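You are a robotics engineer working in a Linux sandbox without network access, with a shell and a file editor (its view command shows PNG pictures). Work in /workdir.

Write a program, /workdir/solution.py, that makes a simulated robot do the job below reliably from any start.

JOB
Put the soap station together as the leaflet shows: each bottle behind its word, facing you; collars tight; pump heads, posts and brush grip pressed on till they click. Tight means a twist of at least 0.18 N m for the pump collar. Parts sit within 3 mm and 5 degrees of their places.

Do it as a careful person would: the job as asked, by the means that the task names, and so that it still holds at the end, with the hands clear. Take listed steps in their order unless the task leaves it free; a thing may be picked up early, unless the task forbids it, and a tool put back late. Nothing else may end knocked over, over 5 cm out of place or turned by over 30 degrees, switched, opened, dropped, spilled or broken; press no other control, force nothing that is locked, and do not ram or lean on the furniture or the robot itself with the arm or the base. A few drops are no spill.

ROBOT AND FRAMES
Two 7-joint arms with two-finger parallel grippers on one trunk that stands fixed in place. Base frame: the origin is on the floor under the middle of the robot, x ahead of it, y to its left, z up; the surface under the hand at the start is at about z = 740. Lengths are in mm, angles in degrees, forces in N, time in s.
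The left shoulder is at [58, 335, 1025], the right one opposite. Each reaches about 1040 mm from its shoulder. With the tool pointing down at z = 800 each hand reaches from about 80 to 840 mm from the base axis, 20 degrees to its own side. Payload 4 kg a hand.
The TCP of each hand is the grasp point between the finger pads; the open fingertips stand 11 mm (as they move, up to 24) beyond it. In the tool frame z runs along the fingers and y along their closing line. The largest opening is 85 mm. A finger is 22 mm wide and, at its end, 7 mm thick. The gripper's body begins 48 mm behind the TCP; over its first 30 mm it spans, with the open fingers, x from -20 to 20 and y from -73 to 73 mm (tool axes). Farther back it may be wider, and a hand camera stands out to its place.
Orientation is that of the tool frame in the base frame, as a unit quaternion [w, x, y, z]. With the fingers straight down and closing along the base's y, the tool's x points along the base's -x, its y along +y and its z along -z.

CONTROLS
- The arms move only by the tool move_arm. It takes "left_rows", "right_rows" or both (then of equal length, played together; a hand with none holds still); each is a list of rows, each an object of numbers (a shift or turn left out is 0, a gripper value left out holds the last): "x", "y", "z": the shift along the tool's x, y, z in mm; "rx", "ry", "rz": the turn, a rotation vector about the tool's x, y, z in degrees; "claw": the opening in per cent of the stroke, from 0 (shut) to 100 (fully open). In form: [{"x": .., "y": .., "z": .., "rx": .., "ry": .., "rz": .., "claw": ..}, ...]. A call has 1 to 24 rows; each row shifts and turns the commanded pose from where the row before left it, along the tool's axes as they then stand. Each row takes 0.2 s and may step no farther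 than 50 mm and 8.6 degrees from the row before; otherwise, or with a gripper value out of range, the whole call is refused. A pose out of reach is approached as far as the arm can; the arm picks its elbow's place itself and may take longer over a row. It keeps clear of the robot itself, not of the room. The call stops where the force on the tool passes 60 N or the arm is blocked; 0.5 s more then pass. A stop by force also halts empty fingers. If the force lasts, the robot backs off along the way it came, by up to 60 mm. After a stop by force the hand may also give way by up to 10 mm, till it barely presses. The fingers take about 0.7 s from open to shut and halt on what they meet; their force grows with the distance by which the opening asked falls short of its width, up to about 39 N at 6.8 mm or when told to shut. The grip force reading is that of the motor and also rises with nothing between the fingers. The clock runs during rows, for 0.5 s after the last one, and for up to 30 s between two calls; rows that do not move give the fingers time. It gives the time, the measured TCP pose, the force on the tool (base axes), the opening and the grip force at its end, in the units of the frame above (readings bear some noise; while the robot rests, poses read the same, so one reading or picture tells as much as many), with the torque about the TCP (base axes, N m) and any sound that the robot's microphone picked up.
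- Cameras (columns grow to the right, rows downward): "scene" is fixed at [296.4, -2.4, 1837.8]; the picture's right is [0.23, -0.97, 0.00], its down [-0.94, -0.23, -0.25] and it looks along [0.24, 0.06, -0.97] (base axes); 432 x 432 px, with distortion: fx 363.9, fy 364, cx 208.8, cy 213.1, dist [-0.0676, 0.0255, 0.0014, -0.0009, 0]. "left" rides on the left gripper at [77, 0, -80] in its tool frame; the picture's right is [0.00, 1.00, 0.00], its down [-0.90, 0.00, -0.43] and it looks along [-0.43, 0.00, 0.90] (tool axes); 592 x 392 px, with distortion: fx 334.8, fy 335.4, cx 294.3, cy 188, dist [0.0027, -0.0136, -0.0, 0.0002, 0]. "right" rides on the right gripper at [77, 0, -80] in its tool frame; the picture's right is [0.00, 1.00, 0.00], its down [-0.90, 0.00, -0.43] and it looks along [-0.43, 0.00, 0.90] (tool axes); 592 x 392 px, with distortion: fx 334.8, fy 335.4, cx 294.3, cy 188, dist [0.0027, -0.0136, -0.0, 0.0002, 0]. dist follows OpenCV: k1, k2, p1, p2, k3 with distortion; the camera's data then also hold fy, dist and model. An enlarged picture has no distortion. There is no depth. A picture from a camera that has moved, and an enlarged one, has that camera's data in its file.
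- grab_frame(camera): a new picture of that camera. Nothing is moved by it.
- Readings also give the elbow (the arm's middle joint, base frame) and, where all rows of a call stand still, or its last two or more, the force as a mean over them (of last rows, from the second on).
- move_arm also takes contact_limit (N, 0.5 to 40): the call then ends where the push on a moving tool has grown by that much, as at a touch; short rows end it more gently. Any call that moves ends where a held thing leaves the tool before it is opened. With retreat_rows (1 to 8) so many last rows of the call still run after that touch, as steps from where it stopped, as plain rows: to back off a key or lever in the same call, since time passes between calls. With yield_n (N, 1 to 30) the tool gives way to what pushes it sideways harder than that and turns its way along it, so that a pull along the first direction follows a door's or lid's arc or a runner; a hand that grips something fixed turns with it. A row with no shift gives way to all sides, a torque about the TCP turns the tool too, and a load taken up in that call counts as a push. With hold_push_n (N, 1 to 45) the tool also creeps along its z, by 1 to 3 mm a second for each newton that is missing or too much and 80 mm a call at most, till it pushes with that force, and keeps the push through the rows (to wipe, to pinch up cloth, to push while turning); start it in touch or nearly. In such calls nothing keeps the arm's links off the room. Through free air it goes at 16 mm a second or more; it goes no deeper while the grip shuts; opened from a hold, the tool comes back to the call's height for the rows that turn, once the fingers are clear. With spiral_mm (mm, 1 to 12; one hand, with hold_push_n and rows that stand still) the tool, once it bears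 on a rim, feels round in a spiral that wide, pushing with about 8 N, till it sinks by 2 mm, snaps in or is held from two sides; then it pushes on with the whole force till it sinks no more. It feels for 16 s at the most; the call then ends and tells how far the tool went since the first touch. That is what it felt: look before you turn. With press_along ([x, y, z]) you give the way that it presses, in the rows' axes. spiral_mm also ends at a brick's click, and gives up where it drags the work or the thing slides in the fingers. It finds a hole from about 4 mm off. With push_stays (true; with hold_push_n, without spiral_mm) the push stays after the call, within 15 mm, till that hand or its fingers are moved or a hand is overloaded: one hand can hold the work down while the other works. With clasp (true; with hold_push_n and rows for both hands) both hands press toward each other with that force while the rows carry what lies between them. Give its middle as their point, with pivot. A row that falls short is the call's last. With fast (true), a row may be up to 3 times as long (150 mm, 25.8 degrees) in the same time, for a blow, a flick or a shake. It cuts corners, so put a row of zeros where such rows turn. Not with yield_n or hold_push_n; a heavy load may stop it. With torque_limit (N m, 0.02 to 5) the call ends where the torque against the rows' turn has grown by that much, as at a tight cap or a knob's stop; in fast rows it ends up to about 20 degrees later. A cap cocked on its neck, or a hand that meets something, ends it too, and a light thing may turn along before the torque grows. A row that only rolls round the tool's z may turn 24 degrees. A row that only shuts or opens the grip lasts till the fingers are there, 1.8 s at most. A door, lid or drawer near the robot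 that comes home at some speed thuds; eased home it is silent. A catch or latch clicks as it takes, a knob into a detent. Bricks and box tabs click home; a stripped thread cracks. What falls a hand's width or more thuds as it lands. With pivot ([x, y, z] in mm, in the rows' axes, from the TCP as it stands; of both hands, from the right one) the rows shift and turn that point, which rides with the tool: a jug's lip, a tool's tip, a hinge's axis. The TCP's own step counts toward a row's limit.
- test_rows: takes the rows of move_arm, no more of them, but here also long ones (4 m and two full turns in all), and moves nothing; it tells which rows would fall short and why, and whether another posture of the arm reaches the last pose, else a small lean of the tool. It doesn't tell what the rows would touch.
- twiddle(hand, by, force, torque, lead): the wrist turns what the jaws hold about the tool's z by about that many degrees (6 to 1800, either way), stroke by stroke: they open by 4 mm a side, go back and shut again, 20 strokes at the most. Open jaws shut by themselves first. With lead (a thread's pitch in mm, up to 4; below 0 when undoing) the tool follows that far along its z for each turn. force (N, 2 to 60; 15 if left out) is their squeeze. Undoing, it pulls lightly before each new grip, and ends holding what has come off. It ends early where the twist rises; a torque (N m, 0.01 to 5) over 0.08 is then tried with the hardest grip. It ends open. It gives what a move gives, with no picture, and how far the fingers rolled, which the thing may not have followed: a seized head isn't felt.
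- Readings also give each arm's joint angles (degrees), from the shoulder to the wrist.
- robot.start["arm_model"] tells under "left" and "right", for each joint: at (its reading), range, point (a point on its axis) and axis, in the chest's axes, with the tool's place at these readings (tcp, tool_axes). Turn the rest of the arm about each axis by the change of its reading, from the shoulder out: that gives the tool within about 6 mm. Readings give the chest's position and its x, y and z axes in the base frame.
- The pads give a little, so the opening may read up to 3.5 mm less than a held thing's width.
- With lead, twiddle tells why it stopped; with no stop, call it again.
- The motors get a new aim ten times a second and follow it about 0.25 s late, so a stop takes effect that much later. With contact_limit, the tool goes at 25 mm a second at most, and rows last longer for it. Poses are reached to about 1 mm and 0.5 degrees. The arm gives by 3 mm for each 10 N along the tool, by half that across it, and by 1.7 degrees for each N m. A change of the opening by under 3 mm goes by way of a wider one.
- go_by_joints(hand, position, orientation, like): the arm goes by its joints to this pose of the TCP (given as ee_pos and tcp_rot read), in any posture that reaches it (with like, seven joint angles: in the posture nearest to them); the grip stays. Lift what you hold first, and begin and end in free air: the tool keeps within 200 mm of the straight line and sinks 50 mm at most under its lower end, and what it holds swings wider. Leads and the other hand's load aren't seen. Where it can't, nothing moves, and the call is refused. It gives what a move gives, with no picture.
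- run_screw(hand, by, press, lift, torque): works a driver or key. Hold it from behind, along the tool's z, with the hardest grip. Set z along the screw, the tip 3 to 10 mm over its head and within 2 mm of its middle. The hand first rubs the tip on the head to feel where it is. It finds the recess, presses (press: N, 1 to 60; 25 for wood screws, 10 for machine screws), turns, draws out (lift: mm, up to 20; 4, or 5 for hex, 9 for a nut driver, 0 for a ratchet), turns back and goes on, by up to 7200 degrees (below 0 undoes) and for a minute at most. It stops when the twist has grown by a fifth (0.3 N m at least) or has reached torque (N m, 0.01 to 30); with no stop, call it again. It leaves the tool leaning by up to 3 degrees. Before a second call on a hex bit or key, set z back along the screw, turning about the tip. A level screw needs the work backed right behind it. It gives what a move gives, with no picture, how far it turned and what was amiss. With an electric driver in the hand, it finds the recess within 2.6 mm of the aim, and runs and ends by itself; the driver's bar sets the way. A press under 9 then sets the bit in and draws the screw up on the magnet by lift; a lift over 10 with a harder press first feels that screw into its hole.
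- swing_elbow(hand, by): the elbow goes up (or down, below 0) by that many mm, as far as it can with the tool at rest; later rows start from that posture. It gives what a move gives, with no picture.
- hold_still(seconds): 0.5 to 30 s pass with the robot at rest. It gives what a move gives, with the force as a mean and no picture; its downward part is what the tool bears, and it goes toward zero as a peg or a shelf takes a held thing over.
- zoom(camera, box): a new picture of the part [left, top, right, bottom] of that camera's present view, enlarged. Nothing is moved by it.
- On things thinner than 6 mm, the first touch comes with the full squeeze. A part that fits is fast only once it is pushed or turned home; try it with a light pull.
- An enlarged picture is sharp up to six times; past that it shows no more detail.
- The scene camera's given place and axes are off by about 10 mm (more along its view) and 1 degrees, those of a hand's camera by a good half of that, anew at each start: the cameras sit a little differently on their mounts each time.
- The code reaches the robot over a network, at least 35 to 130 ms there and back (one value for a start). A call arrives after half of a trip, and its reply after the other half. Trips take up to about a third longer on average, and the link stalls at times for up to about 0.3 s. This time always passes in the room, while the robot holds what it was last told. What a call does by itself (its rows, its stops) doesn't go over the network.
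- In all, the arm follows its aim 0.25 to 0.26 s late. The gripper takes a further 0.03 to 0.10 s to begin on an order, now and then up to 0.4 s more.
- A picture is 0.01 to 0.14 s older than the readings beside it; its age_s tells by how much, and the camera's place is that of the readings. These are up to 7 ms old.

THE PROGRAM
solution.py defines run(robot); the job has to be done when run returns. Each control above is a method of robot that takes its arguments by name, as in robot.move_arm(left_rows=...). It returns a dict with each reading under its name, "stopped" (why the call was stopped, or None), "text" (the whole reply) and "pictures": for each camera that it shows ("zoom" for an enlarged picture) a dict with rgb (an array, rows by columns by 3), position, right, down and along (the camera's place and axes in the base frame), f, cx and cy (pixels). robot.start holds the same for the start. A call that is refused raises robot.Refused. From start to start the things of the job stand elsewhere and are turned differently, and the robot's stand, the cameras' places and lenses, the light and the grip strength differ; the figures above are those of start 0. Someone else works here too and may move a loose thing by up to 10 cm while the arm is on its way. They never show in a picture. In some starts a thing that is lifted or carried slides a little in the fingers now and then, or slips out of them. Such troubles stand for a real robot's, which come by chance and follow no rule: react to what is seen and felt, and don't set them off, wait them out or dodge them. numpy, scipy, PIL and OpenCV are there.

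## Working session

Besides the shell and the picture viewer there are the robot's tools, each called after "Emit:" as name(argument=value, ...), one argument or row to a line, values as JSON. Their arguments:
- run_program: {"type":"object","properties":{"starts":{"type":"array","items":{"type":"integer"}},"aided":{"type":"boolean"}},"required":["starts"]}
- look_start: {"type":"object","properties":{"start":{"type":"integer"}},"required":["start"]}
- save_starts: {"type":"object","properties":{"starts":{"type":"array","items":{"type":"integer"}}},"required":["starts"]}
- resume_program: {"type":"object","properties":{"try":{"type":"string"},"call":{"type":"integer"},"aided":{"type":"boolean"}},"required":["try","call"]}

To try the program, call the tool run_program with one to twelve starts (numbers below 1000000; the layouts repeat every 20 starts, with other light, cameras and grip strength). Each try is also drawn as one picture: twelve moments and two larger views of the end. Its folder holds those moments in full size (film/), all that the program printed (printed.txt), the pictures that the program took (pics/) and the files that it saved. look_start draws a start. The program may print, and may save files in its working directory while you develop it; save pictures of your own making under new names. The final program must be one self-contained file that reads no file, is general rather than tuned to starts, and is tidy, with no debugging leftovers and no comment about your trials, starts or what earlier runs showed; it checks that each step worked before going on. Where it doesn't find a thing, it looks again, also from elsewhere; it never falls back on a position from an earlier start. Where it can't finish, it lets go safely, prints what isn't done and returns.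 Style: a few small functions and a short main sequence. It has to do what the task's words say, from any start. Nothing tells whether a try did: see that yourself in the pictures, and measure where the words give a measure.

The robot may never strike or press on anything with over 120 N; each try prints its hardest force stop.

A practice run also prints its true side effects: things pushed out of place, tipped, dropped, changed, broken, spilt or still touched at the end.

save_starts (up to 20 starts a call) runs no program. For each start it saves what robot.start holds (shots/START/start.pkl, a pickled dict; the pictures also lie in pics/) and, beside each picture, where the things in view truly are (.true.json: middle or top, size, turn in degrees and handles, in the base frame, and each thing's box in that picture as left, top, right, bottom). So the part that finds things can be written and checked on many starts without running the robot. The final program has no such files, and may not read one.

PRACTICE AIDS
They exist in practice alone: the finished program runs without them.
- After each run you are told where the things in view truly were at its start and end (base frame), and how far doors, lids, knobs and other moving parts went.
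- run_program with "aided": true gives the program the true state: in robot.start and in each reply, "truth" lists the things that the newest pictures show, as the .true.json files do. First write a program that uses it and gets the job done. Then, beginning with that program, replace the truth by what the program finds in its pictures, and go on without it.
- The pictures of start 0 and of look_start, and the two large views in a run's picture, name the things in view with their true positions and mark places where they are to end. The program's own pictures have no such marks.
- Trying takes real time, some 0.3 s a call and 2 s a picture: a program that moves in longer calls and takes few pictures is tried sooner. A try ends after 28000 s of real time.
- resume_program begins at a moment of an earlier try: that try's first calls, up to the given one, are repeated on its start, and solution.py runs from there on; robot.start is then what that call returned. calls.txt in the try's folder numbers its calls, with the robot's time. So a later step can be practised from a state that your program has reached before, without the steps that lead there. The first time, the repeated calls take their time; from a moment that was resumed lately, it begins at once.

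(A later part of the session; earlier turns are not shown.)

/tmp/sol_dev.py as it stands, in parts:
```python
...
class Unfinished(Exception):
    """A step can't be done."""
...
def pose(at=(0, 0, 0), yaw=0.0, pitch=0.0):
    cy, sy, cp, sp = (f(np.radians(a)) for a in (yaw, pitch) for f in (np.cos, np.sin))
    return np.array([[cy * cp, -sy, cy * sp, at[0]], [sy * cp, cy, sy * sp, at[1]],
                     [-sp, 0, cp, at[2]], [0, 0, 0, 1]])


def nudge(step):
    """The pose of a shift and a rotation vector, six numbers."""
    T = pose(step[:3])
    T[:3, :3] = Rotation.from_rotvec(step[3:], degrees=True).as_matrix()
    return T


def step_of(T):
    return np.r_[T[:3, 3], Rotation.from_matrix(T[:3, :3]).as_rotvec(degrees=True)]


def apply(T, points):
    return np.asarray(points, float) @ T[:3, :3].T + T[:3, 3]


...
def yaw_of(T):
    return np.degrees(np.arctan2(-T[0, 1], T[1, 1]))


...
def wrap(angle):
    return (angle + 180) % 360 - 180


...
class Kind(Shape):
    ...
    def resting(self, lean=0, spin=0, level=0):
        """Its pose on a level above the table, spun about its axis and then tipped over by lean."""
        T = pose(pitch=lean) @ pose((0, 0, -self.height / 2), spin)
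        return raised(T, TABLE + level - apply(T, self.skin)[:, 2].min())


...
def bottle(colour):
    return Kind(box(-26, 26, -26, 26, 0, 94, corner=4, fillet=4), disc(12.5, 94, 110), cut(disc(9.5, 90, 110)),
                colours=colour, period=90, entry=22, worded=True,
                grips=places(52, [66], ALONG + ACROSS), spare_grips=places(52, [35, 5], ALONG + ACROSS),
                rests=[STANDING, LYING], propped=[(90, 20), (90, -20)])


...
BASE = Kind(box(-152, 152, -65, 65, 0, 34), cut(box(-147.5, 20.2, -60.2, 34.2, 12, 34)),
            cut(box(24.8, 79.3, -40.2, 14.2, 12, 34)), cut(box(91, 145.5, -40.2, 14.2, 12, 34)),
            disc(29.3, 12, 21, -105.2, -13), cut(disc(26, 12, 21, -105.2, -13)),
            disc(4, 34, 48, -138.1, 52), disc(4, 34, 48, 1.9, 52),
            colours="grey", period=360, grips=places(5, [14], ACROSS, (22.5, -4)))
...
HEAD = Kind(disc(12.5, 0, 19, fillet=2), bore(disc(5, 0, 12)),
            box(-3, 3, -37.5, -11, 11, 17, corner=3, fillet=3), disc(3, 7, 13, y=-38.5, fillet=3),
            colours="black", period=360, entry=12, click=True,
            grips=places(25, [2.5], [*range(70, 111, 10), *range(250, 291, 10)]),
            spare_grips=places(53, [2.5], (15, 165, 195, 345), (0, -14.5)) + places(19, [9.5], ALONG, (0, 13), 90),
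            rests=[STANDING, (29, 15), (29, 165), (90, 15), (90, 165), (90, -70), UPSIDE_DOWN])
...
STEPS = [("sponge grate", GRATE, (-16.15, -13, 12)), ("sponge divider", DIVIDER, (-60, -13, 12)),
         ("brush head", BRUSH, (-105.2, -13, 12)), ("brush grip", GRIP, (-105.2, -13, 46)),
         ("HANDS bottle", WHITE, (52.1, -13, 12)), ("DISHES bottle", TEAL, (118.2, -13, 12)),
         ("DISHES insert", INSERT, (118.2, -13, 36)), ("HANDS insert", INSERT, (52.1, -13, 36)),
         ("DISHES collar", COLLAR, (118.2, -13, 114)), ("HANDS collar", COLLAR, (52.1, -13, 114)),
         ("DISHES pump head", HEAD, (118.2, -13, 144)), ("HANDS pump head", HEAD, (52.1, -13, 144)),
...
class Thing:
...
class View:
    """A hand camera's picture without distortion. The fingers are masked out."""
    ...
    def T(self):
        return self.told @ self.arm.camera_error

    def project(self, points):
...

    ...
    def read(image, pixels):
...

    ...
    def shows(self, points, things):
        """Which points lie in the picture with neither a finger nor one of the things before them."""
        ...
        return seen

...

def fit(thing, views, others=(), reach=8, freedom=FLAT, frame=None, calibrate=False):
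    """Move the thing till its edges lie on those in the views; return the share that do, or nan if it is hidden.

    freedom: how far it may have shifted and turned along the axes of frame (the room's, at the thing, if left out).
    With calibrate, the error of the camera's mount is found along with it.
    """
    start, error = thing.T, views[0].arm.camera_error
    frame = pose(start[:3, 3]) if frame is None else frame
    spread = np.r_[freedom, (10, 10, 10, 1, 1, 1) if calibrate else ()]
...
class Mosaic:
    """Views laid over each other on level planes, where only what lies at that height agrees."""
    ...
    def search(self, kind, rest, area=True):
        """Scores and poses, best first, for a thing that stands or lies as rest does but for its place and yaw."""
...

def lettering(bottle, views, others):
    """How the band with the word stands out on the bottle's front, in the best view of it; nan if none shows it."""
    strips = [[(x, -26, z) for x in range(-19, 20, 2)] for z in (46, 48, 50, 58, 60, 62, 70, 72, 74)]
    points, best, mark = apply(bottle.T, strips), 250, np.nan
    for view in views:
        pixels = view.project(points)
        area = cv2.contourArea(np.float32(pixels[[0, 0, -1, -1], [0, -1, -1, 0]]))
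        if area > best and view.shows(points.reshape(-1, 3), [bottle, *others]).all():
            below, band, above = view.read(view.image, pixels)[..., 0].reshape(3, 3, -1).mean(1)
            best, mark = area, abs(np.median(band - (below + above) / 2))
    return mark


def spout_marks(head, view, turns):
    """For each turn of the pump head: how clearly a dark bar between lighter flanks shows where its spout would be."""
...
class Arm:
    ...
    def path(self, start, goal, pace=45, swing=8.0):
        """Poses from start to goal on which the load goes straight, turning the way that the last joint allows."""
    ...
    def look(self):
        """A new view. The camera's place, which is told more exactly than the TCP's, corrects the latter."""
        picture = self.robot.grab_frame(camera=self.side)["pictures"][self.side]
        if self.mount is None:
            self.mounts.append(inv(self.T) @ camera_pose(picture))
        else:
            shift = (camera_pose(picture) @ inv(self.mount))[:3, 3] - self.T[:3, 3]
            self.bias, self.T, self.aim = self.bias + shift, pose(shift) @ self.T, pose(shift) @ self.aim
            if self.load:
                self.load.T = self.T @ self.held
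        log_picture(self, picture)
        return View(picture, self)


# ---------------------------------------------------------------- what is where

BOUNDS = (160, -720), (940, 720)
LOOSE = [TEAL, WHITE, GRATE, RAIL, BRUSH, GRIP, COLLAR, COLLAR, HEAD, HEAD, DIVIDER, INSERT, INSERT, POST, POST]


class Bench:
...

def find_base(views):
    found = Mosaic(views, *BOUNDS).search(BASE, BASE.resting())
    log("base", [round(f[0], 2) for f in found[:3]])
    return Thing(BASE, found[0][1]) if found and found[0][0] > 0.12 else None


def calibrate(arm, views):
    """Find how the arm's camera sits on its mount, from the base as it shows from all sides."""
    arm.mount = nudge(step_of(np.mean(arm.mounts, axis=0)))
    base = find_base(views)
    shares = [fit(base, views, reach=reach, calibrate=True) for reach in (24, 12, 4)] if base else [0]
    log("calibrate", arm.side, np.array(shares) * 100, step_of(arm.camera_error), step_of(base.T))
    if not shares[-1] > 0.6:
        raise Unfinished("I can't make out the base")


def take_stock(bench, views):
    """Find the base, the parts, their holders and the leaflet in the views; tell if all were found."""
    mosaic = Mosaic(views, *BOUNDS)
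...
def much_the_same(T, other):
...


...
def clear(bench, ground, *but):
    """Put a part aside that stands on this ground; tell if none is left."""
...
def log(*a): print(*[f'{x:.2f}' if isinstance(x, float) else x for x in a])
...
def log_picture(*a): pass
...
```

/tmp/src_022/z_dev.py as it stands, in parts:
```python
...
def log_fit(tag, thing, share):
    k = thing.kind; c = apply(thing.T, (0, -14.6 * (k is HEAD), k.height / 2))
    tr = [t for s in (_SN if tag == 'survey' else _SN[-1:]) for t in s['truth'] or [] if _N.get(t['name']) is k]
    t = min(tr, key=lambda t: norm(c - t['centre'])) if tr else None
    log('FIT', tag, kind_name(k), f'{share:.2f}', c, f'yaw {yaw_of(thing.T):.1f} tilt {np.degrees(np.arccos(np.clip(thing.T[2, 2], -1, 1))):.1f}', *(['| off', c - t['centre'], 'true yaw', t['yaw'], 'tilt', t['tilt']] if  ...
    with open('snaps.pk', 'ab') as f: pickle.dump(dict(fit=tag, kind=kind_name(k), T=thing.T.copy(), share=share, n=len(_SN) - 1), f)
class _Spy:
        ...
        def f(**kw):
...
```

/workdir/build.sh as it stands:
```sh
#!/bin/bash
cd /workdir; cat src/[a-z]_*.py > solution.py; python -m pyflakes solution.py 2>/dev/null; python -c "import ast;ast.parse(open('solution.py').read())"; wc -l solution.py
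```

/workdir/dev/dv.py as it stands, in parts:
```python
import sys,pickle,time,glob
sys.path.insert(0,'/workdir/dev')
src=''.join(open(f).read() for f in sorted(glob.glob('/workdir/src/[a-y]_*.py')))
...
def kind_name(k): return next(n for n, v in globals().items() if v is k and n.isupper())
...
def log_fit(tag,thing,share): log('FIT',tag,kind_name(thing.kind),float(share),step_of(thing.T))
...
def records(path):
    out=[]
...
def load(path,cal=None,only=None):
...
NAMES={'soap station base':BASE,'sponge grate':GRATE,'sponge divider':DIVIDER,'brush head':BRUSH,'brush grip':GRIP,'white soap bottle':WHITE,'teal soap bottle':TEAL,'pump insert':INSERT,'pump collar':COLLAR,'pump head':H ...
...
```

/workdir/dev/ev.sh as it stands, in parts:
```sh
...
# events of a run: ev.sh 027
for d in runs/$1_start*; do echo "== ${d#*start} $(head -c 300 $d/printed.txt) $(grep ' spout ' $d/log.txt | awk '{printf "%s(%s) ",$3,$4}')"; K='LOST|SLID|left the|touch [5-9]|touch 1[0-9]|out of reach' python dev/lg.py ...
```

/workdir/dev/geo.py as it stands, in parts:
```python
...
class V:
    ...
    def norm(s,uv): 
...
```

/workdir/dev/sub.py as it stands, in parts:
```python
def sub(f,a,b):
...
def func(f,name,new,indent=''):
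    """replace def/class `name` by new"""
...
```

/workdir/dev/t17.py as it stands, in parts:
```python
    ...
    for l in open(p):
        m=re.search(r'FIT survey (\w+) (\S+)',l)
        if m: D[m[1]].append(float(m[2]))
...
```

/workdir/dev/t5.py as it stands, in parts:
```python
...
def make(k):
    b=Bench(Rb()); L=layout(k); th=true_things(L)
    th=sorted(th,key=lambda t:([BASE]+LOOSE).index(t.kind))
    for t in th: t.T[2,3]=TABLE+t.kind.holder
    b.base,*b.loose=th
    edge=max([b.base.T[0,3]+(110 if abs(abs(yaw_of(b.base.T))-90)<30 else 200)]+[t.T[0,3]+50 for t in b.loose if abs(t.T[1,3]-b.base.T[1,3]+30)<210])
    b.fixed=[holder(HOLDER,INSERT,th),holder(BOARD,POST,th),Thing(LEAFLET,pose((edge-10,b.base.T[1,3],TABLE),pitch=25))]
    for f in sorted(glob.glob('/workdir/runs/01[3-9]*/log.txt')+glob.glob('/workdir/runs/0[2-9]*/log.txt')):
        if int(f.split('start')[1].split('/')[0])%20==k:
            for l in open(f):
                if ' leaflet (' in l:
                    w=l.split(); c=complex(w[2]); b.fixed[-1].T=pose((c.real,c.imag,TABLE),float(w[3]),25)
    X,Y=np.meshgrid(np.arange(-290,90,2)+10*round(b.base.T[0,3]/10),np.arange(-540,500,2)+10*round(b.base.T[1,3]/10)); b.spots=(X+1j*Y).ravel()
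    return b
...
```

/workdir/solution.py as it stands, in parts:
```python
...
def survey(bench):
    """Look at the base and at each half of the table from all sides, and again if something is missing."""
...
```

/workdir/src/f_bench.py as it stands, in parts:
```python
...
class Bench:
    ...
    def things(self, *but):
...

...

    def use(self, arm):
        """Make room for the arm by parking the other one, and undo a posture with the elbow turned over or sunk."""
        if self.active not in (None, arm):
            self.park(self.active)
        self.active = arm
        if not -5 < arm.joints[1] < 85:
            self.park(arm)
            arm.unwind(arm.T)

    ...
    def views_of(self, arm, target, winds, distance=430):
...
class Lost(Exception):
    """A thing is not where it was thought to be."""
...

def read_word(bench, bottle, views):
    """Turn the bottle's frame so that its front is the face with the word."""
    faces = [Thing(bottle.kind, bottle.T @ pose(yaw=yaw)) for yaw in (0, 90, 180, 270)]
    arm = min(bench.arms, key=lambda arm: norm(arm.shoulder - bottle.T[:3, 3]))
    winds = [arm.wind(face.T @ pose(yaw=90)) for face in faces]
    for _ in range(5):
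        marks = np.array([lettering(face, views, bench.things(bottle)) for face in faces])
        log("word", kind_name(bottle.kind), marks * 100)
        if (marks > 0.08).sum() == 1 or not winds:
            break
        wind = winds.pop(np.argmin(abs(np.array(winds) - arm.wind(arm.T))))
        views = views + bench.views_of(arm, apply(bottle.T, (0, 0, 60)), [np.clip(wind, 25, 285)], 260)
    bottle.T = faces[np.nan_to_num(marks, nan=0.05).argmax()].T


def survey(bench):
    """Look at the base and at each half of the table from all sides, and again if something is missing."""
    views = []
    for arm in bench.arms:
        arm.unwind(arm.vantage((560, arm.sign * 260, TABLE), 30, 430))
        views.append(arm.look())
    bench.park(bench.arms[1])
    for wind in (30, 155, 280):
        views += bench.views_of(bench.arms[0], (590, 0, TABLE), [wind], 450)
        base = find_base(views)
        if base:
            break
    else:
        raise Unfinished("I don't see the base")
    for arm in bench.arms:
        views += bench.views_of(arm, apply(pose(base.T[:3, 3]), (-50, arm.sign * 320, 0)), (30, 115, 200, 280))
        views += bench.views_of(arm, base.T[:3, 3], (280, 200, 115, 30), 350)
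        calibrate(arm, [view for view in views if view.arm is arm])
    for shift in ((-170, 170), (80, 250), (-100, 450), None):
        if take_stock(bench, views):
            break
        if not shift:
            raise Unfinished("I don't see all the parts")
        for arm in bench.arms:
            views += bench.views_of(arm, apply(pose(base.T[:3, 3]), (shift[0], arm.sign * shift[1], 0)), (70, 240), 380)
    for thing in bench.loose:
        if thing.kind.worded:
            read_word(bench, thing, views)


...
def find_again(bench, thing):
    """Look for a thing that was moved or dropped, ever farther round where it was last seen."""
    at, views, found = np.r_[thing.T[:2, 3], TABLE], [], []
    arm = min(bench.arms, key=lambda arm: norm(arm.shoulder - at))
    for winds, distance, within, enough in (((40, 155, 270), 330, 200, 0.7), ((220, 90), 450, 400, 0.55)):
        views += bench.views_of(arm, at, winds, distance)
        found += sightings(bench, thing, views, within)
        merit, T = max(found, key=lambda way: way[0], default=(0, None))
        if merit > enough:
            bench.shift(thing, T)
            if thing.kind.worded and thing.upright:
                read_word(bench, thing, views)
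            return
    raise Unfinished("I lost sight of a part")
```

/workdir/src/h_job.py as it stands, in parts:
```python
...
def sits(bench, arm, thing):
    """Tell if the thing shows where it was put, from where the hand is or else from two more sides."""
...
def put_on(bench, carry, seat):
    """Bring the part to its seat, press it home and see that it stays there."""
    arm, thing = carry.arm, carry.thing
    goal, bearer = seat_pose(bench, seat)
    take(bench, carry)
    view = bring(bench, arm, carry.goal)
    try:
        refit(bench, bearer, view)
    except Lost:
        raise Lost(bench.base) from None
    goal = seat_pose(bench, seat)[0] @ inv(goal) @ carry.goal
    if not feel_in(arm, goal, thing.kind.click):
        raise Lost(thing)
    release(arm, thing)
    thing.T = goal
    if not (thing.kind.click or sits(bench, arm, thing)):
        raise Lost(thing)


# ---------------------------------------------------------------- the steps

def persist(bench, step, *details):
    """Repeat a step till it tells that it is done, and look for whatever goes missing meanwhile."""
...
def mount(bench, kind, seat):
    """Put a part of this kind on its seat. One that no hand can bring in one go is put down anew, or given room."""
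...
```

```bash
cat /tmp/c0.txt /tmp/c1.txt
```

```text
123 l 7mm 0.51 [0.36, 0.36, 0.36, 0.41] mean 0.83 joint [0.83]
123 r 16mm 0.14 [0.21, 0.23, 0.2, 0.2] mean 0.81 joint [0.81]
126 l 7mm 0.23 [0.23, 0.33, 0.27, 0.3] mean 0.77 joint [0.76]
126 r 8mm 0.22 [0.36, 0.46, 0.31, 0.4] mean 0.82 joint [0.82]
129 l 19mm 0.23 [0.31, 0.3, 0.32, 0.31] mean 0.8 joint [0.8]
129 r 18mm 0.20 [0.21, 0.18, 0.21, 0.2] mean 0.84 joint [0.84]
140 l 33mm 0.13 [0.1, 0.13, 0.15, 0.14] mean 0.83 joint [0.44, 0.38, 0.3, 0.31, 0.38, 0.32, 0.32, 0.3]
140 r 15mm 0.22 [0.39, 0.46, 0.3, 0.3] mean 0.83 joint [0.55, 0.83]
142 l 25mm 0.14 [0.29, 0.29, 0.21, 0.29] mean 0.65 joint [0.33, 0.5, 0.31, 0.47, 0.32, 0.27, 0.44, 0.32]
142 r 16mm 0.36 [0.37, 0.4, 0.35, 0.35] mean 0.83 joint [0.83]
147 l 15mm 0.27 [0.28, 0.33, 0.26, 0.33] mean 0.78 joint [0.78]
147 r 12mm 0.24 [0.37, 0.46, 0.39, 0.43] mean 0.82 joint [0.82]
160 l 12mm 0.30 [0.28, 0.39, 0.29, 0.4] mean 0.86 joint [0.85]
160 r 13mm 0.26 [0.4, 0.45, 0.34, 0.37] mean 0.81 joint [0.62, 0.36, 0.81]
166 l 20mm 0.23 [0.16, 0.19, 0.21, 0.23] mean 0.8 joint [0.8]
166 r 12mm 0.24 [0.36, 0.4, 0.3, 0.38] mean 0.74 joint [0.74]
181 l 14mm 0.45 [0.3, 0.38, 0.29, 0.34] mean 0.83 joint [0.83]
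181 r 16mm 0.31 [0.2, 0.19, 0.19, 0.25] mean 0.82 joint [0.82]
190 l 13mm 0.39 [0.33, 0.39, 0.26, 0.35] mean 0.82 joint [0.82]
190 r 18mm 0.31 [0.32, 0.35, 0.26, 0.29] mean 0.84 joint [0.84]
195 l 19mm 0.24 [0.34, 0.37, 0.31, 0.33] mean 0.8 joint [0.8]
195 r 16mm 0.24 [0.31, 0.31, 0.31, 0.31] mean 0.81 joint [0.82]
200 l 22mm 0.27 [0.23, 0.22, 0.23, 0.27] mean 0.84 joint [0.84]
200 r 15mm 0.14 [0.25, 0.27, 0.21, 0.24] mean 0.83 joint [0.45, 0.43, 0.42, 0.3, 0.27, 0.25, 0.28, 0.27]
206 l 18mm 0.21 [0.18, 0.19, 0.22, 0.24] mean 0.81 joint [0.81]
206 r 16mm 0.35 [0.33, 0.41, 0.33, 0.35] mean 0.78 joint [0.78]
203 l 35mm 0.17 [0.23, 0.27, 0.2, 0.27] mean 0.36 joint [0.4, 0.35, 0.39, 0.35, 0.28, 0.39, 0.29, 0.34]
203 r 15mm 0.40 [0.31, 0.35, 0.35, 0.32] mean 0.85 joint [0.85]
209 l 11mm 0.23 [0.39, 0.27, 0.33, 0.26] mean 0.77 joint [0.77]
209 r 12mm 0.32 [0.41, 0.31, 0.34, 0.33] mean 0.85 joint [0.85]
216 l 19mm 0.20 [0.2, 0.22, 0.2, 0.23] mean 0.82 joint [0.82]
125 l 9mm 0.22 [0.26, 0.41, 0.28, 0.37] mean 0.8 joint [0.8]
125 r 8mm 0.31 [0.36, 0.43, 0.32, 0.38] mean 0.81 joint [0.81]
128 l 30mm 0.18 [0.23, 0.37, 0.31, 0.31] mean 0.84 joint [0.49, 0.38, 0.36, 0.24, 0.39, 0.26, 0.35, 0.27]
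128 r 21mm 0.15 [0.38, 0.25, 0.34, 0.41] mean 0.58 joint [0.48, 0.31, 0.37, 0.31, 0.35, 0.34, 0.29, 0.4]
131 l 14mm 0.26 [0.34, 0.42, 0.3, 0.41] mean 0.84 joint [0.84]
131 r 12mm 0.29 [0.35, 0.41, 0.3, 0.33] mean 0.82 joint [0.82]
141 l 4mm 0.28 [0.22, 0.28, 0.24, 0.31] mean 0.85 joint [0.85]
141 r 13mm 0.16 [0.21, 0.24, 0.17, 0.25] mean 0.82 joint [0.41, 0.4, 0.45, 0.37, 0.26, 0.3, 0.3, 0.26]
145 l 19mm 0.32 [0.17, 0.17, 0.2, 0.23] mean 0.84 joint [0.84]
145 r 6mm 0.23 [0.24, 0.31, 0.29, 0.31] mean 0.81 joint [0.81]
150 l 18mm 0.21 [0.31, 0.4, 0.31, 0.39] mean 0.86 joint [0.6, 0.86]
150 r 10mm 0.25 [0.33, 0.38, 0.29, 0.42] mean 0.83 joint [0.83]
161 l 34mm 0.17 [0.24, 0.31, 0.28, 0.31] mean 0.33 joint [0.39, 0.46, 0.32, 0.26, 0.27, 0.23, 0.31, 0.31]
161 r 17mm 0.16 [0.31, 0.31, 0.26, 0.31] mean 0.82 joint [0.82]
168 l 16mm 0.31 [0.29, 0.43, 0.38, 0.35] mean 0.83 joint [0.83]
168 r 17mm 0.24 [0.27, 0.26, 0.32, 0.29] mean 0.81 joint [0.81]
187 l 12mm 0.22 [0.24, 0.3, 0.24, 0.26] mean 0.85 joint [0.85]
187 r 11mm 0.19 [0.34, 0.36, 0.3, 0.42] mean 0.82 joint [0.52, 0.52, 0.82]
192 l 11mm 0.25 [0.35, 0.42, 0.33, 0.38] mean 0.84 joint [0.84]
192 r 10mm 0.41 [0.37, 0.41, 0.35, 0.34] mean 0.83 joint [0.83]
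197 l 24mm 0.22 [0.13, 0.15, 0.18, 0.22] mean 0.84 joint [0.84]
197 r 12mm 0.30 [0.39, 0.39, 0.3, 0.4] mean 0.82 joint [0.82]
201 l 5mm 0.20 [0.26, 0.37, 0.26, 0.32] mean 0.82 joint [0.82]
201 r 13mm 0.26 [0.33, 0.39, 0.31, 0.36] mean 0.84 joint [0.84]
208 l 7mm 0.21 [0.22, 0.27, 0.23, 0.27] mean 0.83 joint [0.83]
208 r 26mm 0.26 [0.26, 0.29, 0.3, 0.28] mean 0.77 joint [0.77]
204 l 17mm 0.22 [0.35, 0.4, 0.32, 0.4] mean 0.86 joint [0.52, 0.85]
204 r 11mm 0.16 [0.22, 0.25, 0.23, 0.25] mean 0.84 joint [0.84]
213 l 4mm 0.44 [0.35, 0.38, 0.29, 0.37] mean 0.8 joint [0.8]
213 r 7mm 0.49 [0.34, 0.38, 0.32, 0.42] mean 0.85 joint [0.85]
219 l 8mm 0.33 [0.38, 0.43, 0.31, 0.45] mean 0.81 joint [0.81]
```

```bash
cd /workdir && kill -- -$(cat /tmp/bash_jobs.1000/7ade53df5ddf/pid) 2>/dev/null; cat > /tmp/p.py <<'E'
import sys; sys.path.insert(0,'/workdir/dev')
from sub import *
func('d_find.py','lettering','''
def lettering(bottle, views, others):
    """How a band of letters stands out on the bottle's front, in the largest view of it; nan if none shows it."""
    points = apply(bottle.T, [[(x, -26, z) for x in range(-19, 20)] for z in range(40, 81)])
    largest, mark = 400, np.nan
    for view in views:
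        pixels = view.project(points)
        area = cv2.contourArea(np.float32(pixels[[0, 0, -1, -1], [0, -1, -1, 0]]))
        if area > largest and view.shows(points[::5, ::4].reshape(-1, 3), [bottle, *others]).all():
            bands = np.convolve(view.read(view.image, pixels)[..., 0].mean(1), np.ones(5) / 5, "valid")
            steps = bands[10:-10] - np.array([bands[:-20], bands[20:]])
            largest, mark = area, max(steps.min(0).max(), (-steps).min(0).max())
    return mark
''')
sub('e_arm.py','''        return View(picture, self)
''','''        return View(picture, self)

    def magnify(self, view, at):
        """An enlarged view of what the present one shows round a point."""
        middle = view.project(at).clip(70, np.subtract(view.free.shape[::-1], 70))
        picture = self.robot.zoom(camera=self.side, box=[int(edge) for edge in (*(middle - 70), *(middle + 70))])
        log_picture(self, picture["pictures"]["zoom"])
        return View(picture["pictures"]["zoom"], self)
''')
func('f_bench.py','find_base','''
def find_base(views):
    """The base's pose as the last views show it one by one, where the error of the camera's mount evens out."""
    found = [way for view in views[-4:] for way in Mosaic([view], *BOUNDS).search(BASE, BASE.resting())[:1]]
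    score, best = max(found, key=lambda way: way[0], default=(0, None))
    log("base", [round(f[0], 2) for f in found])
    if score < 0.12:
        return None
    return pose(np.mean([T[:3, 3] for _, T in found if norm(T[:3, 3] - best[:3, 3]) < 80], axis=0), yaw_of(best))
''')
func('f_bench.py','calibrate','''
def calibrate(arm, views):
    """Find how the arm's camera sits on its mount, from the base as it shows from all sides; tell if that worked."""
    arm.mount, arm.camera_error = nudge(step_of(np.mean(arm.mounts, axis=0))), np.eye(4)
    base, views = Thing(BASE, find_base(views)), [view for view in views if view.arm is arm]
    for reach in (36, 24, 36, 24, 12) * (base.T is not None):
        share = fit(base, views, reach=reach, calibrate=True)
        log("calibrate", arm.side, float(share), step_of(arm.camera_error), step_of(base.T))
        if share > 0.7:
            return fit(base, views, reach=4, calibrate=True) > 0.7
    return False
''')
E
python /tmp/p.py; cat > dev/t23.py <<'E'
# calibration stress test: t23.py part sigma
from dv import *
import sol_dev; L=[]; sol_dev.log=lambda *a:L.append(a[2]) if a[0]=='calibrate' else None; sol_dev.log_fit=lambda *a:None
cv2.setNumThreads(1)
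part,sig=int(sys.argv[1]),float(sys.argv[2])
runs=sorted(glob.glob('/workdir/runs/02[2-7]*/snaps.pk'))[part::2]
for n,p in enumerate(runs):
    V,arms=load(p,'run',range(19)); V=[v for v in V if v]
    if len(V)<19: continue
    rng=np.random.default_rng(n*2+part+int(sys.argv[3]))
    for side,a in arms.items():
        vs=[v for v in V if v.side==side]; err=nudge(rng.normal(size=6)*[sig,sig,sig*1.2,.6,.6,.6])
        for v in vs: v.told=v.T@inv(err)
        L.clear(); ok=calibrate(a,vs)
        print(p.split('/')[-2][-3:],side[0],f'{norm(err[:3,3]):.0f}mm',ok,np.round(L,2),f'{norm(step_of(inv(err)@a.camera_error)[:3]):.1f}',flush=True)
E
export OMP_NUM_THREADS=1 OPENBLAS_NUM_THREADS=1; (timeout 560 python dev/t23.py 0 9 0 > /tmp/c0.txt 2>&1 & (sleep 2; timeout 560 python dev/t23.py 1 9 0 > /tmp/c1.txt 2>&1); wait); cat /tmp/c0.txt /tmp/c1.txt | paste - - 
```

```text
123 l 7mm True [0.83] 0.1	123 r 16mm True [0.81] 0.0
126 l 7mm True [0.77] 0.0	126 r 8mm True [0.81] 0.0
129 l 19mm True [0.79] 0.0	129 r 18mm True [0.84] 0.0
140 l 33mm True [0.83] 0.0	140 r 15mm True [0.83] 0.0
142 l 25mm True [0.88] 0.0	142 r 16mm True [0.83] 0.0
147 l 15mm True [0.78] 0.0	147 r 12mm True [0.82] 0.0
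160 l 12mm True [0.86] 0.0	160 r 13mm True [0.81] 0.0
166 l 20mm True [0.8] 0.0	166 r 12mm True [0.74] 0.0
181 l 14mm True [0.83] 0.0	181 r 16mm True [0.82] 0.0
190 l 13mm True [0.82] 0.0	190 r 18mm True [0.84] 0.0
195 l 19mm True [0.8] 0.0	195 r 16mm True [0.81] 0.0
200 l 22mm True [0.84] 0.0	200 r 15mm True [0.83] 0.0
206 l 18mm True [0.81] 0.0	206 r 16mm True [0.78] 0.0
203 l 35mm True [0.42 0.84] 0.0	203 r 15mm True [0.85] 0.0
209 l 11mm True [0.78] 0.0	209 r 12mm True [0.84] 0.0
216 l 19mm True [0.82] 0.0	216 r 15mm True [0.82] 0.0
125 l 9mm True [0.8] 0.0	125 r 8mm True [0.81] 0.0
128 l 30mm True [0.84] 0.0	128 r 21mm True [0.83] 0.0
131 l 14mm True [0.84] 0.0	131 r 12mm True [0.82] 0.0
141 l 4mm True [0.85] 0.0	141 r 13mm True [0.82] 0.0
145 l 19mm True [0.84] 0.0	145 r 6mm True [0.81] 0.0
150 l 18mm True [0.86] 0.0	150 r 10mm True [0.82] 0.0
161 l 34mm True [0.38 0.83] 0.0	161 r 17mm True [0.83] 0.0
168 l 16mm True [0.83] 0.0	168 r 17mm True [0.8] 0.0
187 l 12mm True [0.85] 0.0	187 r 11mm True [0.82] 0.0
192 l 11mm True [0.84] 0.0	192 r 10mm True [0.83] 0.0
197 l 24mm True [0.84] 0.0	197 r 12mm True [0.82] 0.0
201 l 5mm True [0.82] 0.0	201 r 13mm True [0.84] 0.0
208 l 7mm True [0.83] 0.0	208 r 26mm True [0.77] 0.0
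204 l 17mm True [0.86] 0.0	204 r 11mm True [0.84] 0.0
213 l 4mm True [0.8] 0.0	213 r 7mm True [0.85] 0.0
219 l 8mm True [0.81] 0.0	219 r 15mm True [0.83] 0.0
```

```bash
cd /workdir && cat > /tmp/p.py <<'E'
import sys; sys.path.insert(0,'/workdir/dev')
from sub import *
func('f_bench.py','find_base','''
def find_base(views):
    """The base at the mean of its places in the last few views, in which the error of the camera's mount evens out."""
    found = [way for view in views[-4:] for way in Mosaic([view], *BOUNDS).search(BASE, BASE.resting())[:1]]
    score, best = max(found, key=lambda way: way[0], default=(0, None))
    log("base", [round(float(f[0]), 2) for f in found])
    if score < 0.12:
        return None
    places = [T[:3, 3] for _, T in found if norm(T[:3, 3] - best[:3, 3]) < 80]
    return Thing(BASE, pose(np.mean(places, axis=0), yaw_of(best)))
''')
func('f_bench.py','calibrate','''
def calibrate(bench, arm, at, views):
    """Look at the base from all sides, and find from that how the arm's camera sits on its mount."""
    for winds, distance in (((280, 200, 115, 30), 350), ((50, 130, 210, 290), 420)):
        views += bench.views_of(arm, at, winds, distance)
        arm.mount, arm.camera_error = nudge(step_of(np.mean(arm.mounts, axis=0))), np.eye(4)
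        base, own = find_base(views), [view for view in views if view.arm is arm]
        if base and [fit(base, own, reach=reach, calibrate=True) for reach in (36, 24, 12, 4)][-1] > 0.6:
            log("calibrate", arm.side, float(fit(base, own, reach=3)), step_of(arm.camera_error), step_of(base.T))
            return
    raise Unfinished("I can't make out the base")
''')
sub('f_bench.py','''        views += bench.views_of(arm, base.T[:3, 3], (280, 200, 115, 30), 350)
        calibrate(arm, [view for view in views if view.arm is arm])
''','''        calibrate(bench, arm, base.T[:3, 3], views)
''')
func('f_bench.py','read_word','''
def read_word(bench, bottle, views):
    """Turn the bottle's frame so that its front is the face with the word; look at the faces till that shows."""
    faces = [Thing(bottle.kind, bottle.T @ pose(yaw=yaw)) for yaw in (0, 90, 180, 270)]
    arm, others = bench.nearest_arm(bottle), bench.things(bottle)
    marks = np.array([lettering(face, views, others) for face in faces])
    for k in np.argsort(np.isfinite(marks), kind="stable"):
        log("word", kind_name(bottle.kind), marks * 100)
        if (marks > 0.08).sum() == 1:
            break
        wind = np.clip(arm.wind(faces[k].T @ pose(yaw=90)), 25, 285)
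        view, = bench.views_of(arm, apply(faces[k].T, (0, -80, 60)), [wind], 260)
        views = [*views, arm.magnify(view, apply(bottle.T, (0, 0, 60)))]
        marks = np.array([lettering(face, views, others) for face in faces])
    bottle.T = faces[np.nan_to_num(marks, nan=0.05).argmax()].T
    log_fit("word", bottle, np.nanmax(marks, initial=0))
''')
sub('f_bench.py','''    arm = min(bench.arms, key=lambda arm: norm(arm.shoulder - at))
    for winds, distance, within, enough in (((40, 155, 270), 330, 200, 0.7), ((220, 90), 450, 400, 0.55)):
        views += bench.views_of(arm, at, winds, distance)
''','''    for winds, distance, within, enough in (((40, 155, 270), 330, 200, 0.7), ((220, 90), 450, 400, 0.55)):
        views += bench.views_of(bench.nearest_arm(thing), at, winds, distance)
''')
sub('f_bench.py','''    def use(self, arm):
''','''    def nearest_arm(self, thing):
        return min(self.arms, key=lambda arm: norm(arm.shoulder - thing.T[:3, 3]))

    def use(self, arm):
''')
sub('h_job.py','''    if not (thing.kind.click or sits(bench, arm, thing)):
        raise Lost(thing)
''','''    if not (thing.kind.click or sits(bench, arm, thing)):
        raise Lost(thing)
    if thing.kind.worded:
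        read_word(bench, thing, [])
        if not much_the_same(thing.T, goal):
            raise Lost(thing)
''')
E
python /tmp/p.py; ./build.sh; python dev/lint.py
cat > dev/t24.py <<'E'
# final offsets of the parts from their seats, from the last truth of each logged run
from dv import *
import collections
out=collections.defaultdict(list)
for p in sorted(glob.glob('/workdir/runs/0[12]*/snaps.pk')):
    S=[s for s in records(p) if 'pic' in s and s.get('truth')]
    if len(S)<70: continue
    for name,kind,seat in STEPS:
        for s in S[::-1]:
            b=[t for t in s['truth'] if t['name']=='soap station base']
            if not b: continue
            B=pose((*b[0]['centre'][:2],740),b[0]['yaw']); best=None
            for t in s['truth']:
                if NAMES.get(t['name']) is kind:
                    c=apply(inv(B),t['centre'])-seat-(0,-14.6*(kind is HEAD),kind.height/2)
                    if norm(c[:2])<8 and abs(c[2])<12: best=c,t
            if best: out[name].append((*best[0],wrap(best[1]['yaw']-b[0]['yaw']),best[1]['tilt'],int(p.split('start')[1].split('/')[0]))); break
for name,A in out.items():
    A=np.array(A); r=norm(A[:,:2],axis=1); k=np.argsort(-r)[:3]; per=dict((n,k_.period) for n,k_,_ in STEPS)[name]
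    y=abs((A[:,3]+90)%180-90) if per else 0*r
    print(f'{name:18}',len(A),'mean',A[:,:3].mean(0),'r',np.percentile(r,[50,90]),r[k],A[k,5].astype(int),'yaw',np.sort(y)[-2:],'tilt',np.sort(A[:,4])[-2:])
E
python dev/t24.py
```

```text
1566 solution.py
sponge grate       49 mean [0.3 0.4 0. ] r [1.01 2.15] [2.8  2.65 2.21] [141  73 197] yaw [1. 1.] tilt [0. 0.]
sponge divider     47 mean [ 0.19 -0.08  0.23] r [1.   1.41] [2.07 1.52 1.49] [ 97 150 190] yaw [1. 1.] tilt [ 15. 180.]
brush head         48 mean [0.15 0.39 0.25] r [1.33 2.32] [2.69 2.69 2.68] [219 142 126] yaw [0. 0.] tilt [0. 0.]
brush grip         48 mean [0.15 0.39 0.  ] r [1.33 2.32] [2.69 2.69 2.68] [219 142 126] yaw [0. 0.] tilt [0. 0.]
HANDS bottle       47 mean [-0.04  0.12  0.  ] r [0.79 1.31] [1.87 1.49 1.49] [ 65 142  83] yaw [2. 2.] tilt [0. 0.]
DISHES bottle      46 mean [-0.28  0.22  0.  ] r [0.88 1.63] [2.28 2.22 2.2 ] [125 187 141] yaw [2. 3.] tilt [0. 0.]
DISHES insert      44 mean [-0.2   0.46  0.  ] r [1.02 1.79] [2.33 2.22 2.06] [119 187 204] yaw [0. 0.] tilt [0. 0.]
HANDS insert       42 mean [0.06 0.3  0.  ] r [1.  1.4] [1.74 1.53 1.52] [181 195  41] yaw [0. 0.] tilt [0. 0.]
DISHES collar      44 mean [-0.27  0.23 -5.  ] r [0.88 1.65] [2.28 2.22 2.2 ] [125 187 141] yaw [0. 0.] tilt [0. 0.]
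HANDS collar       41 mean [-0.03  0.17 -4.85] r [0.79 1.28] [1.87 1.49 1.45] [ 65  83 145] yaw [0. 0.] tilt [0. 0.]
DISHES pump head   42 mean [-0.05  0.53  0.5 ] r [1.   1.71] [3.83 3.22 1.9 ] [181  40 204] yaw [ 8. 16.] tilt [1. 2.]
HANDS pump head    40 mean [0.02 0.46 0.5 ] r [0.9  1.61] [2.89 1.84 1.76] [ 41 213 145] yaw [4. 6.] tilt [1. 3.]
left post          44 mean [0.02 0.03 0.  ] r [0.69 1.36] [1.8  1.8  1.42] [ 90 190 114] yaw [0. 0.] tilt [0. 0.]
right post         41 mean [-0.04  0.02  0.  ] r [0.18 0.73] [1.08 0.91 0.9 ] [ 73 125  96] yaw [0. 0.] tilt [0. 0.]
cloth rail         41 mean [ 0.18 -0.11  0.  ] r [0.93 1.49] [2.44 1.55 1.49] [ 90 131  93] yaw [1. 1.] tilt [0. 0.]
```

```bash
cd /workdir && ./build.sh && cat >> solution.py <<'E'

def assemble(bench, todo):
    survey(bench)
    todo.clear()
E
cat > dev/sv.py <<'E'
# summary of survey-only runs: sv.py RUN...
import sys,glob,re,numpy as np
for run in sys.argv[1:]:
  for d in sorted(glob.glob(f'/workdir/runs/{run}_start*')):
    L=open(d+'/log.txt').read().split('\n'); out=[d.split('start')[1],L[-2].split()[0]+'s']
    first=[l for l in L if ' base [' in l]; out.append('b'+first[0].split('base')[1].replace(' ',''))
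    for l in L:
        if ' calibrate ' in l: e=np.array(l.split('[')[1].split(']')[0].split(),float); out.append(f"{l.split()[3]}/{np.linalg.norm(e[:3]):.0f}mm")
    F=[l for l in L if 'FIT survey' in l]; out.append(f'n{len(F)}')
    sc=[(float(re.search(r'\[(?:np.float64\()?([\d.]+)',l).group(1)),l.split()[2]) for l in L if ' found ' in l and '[]' not in l]
    if sc: out.append('score %.2f %s'%min(sc))
    if F:
        F=F[-16:]; out.append('share %s %s'%min((l.split()[4],l.split()[3]) for l in F))
        out.append('off %.1f %s'%max((np.linalg.norm(np.array(l.split('off [')[1].split(']')[0].split(),float)[:2]),l.split()[3]) for l in F if 'off [' in l))
    for l in L:
        if 'FIT word' in l:
            y=float(l.split('yaw')[1].split()[0]); t=float(l.split('true yaw')[1].split()[0]) if 'true yaw' in l else np.nan
            out.append(f"{l.split()[3][0]}{l.split()[4]}/{y:.0f}:{(y-t+180)%360-180:.0f}")
    out.append(f"w{sum(' word ' in l and 'FIT' not in l for l in L)}")
    print(*out,open(d+'/printed.txt').read()[-60:].strip())
E
sed -i "s/if tag == 'survey' else/if tag in ('survey', 'word') and len(_SN) < 40 else/" src/z_dev.py; ./build.sh && cat >> solution.py <<'E'

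def assemble(bench, todo):
    survey(bench)
    todo.clear()
E
```

```text
1566 solution.py
1566 solution.py
```

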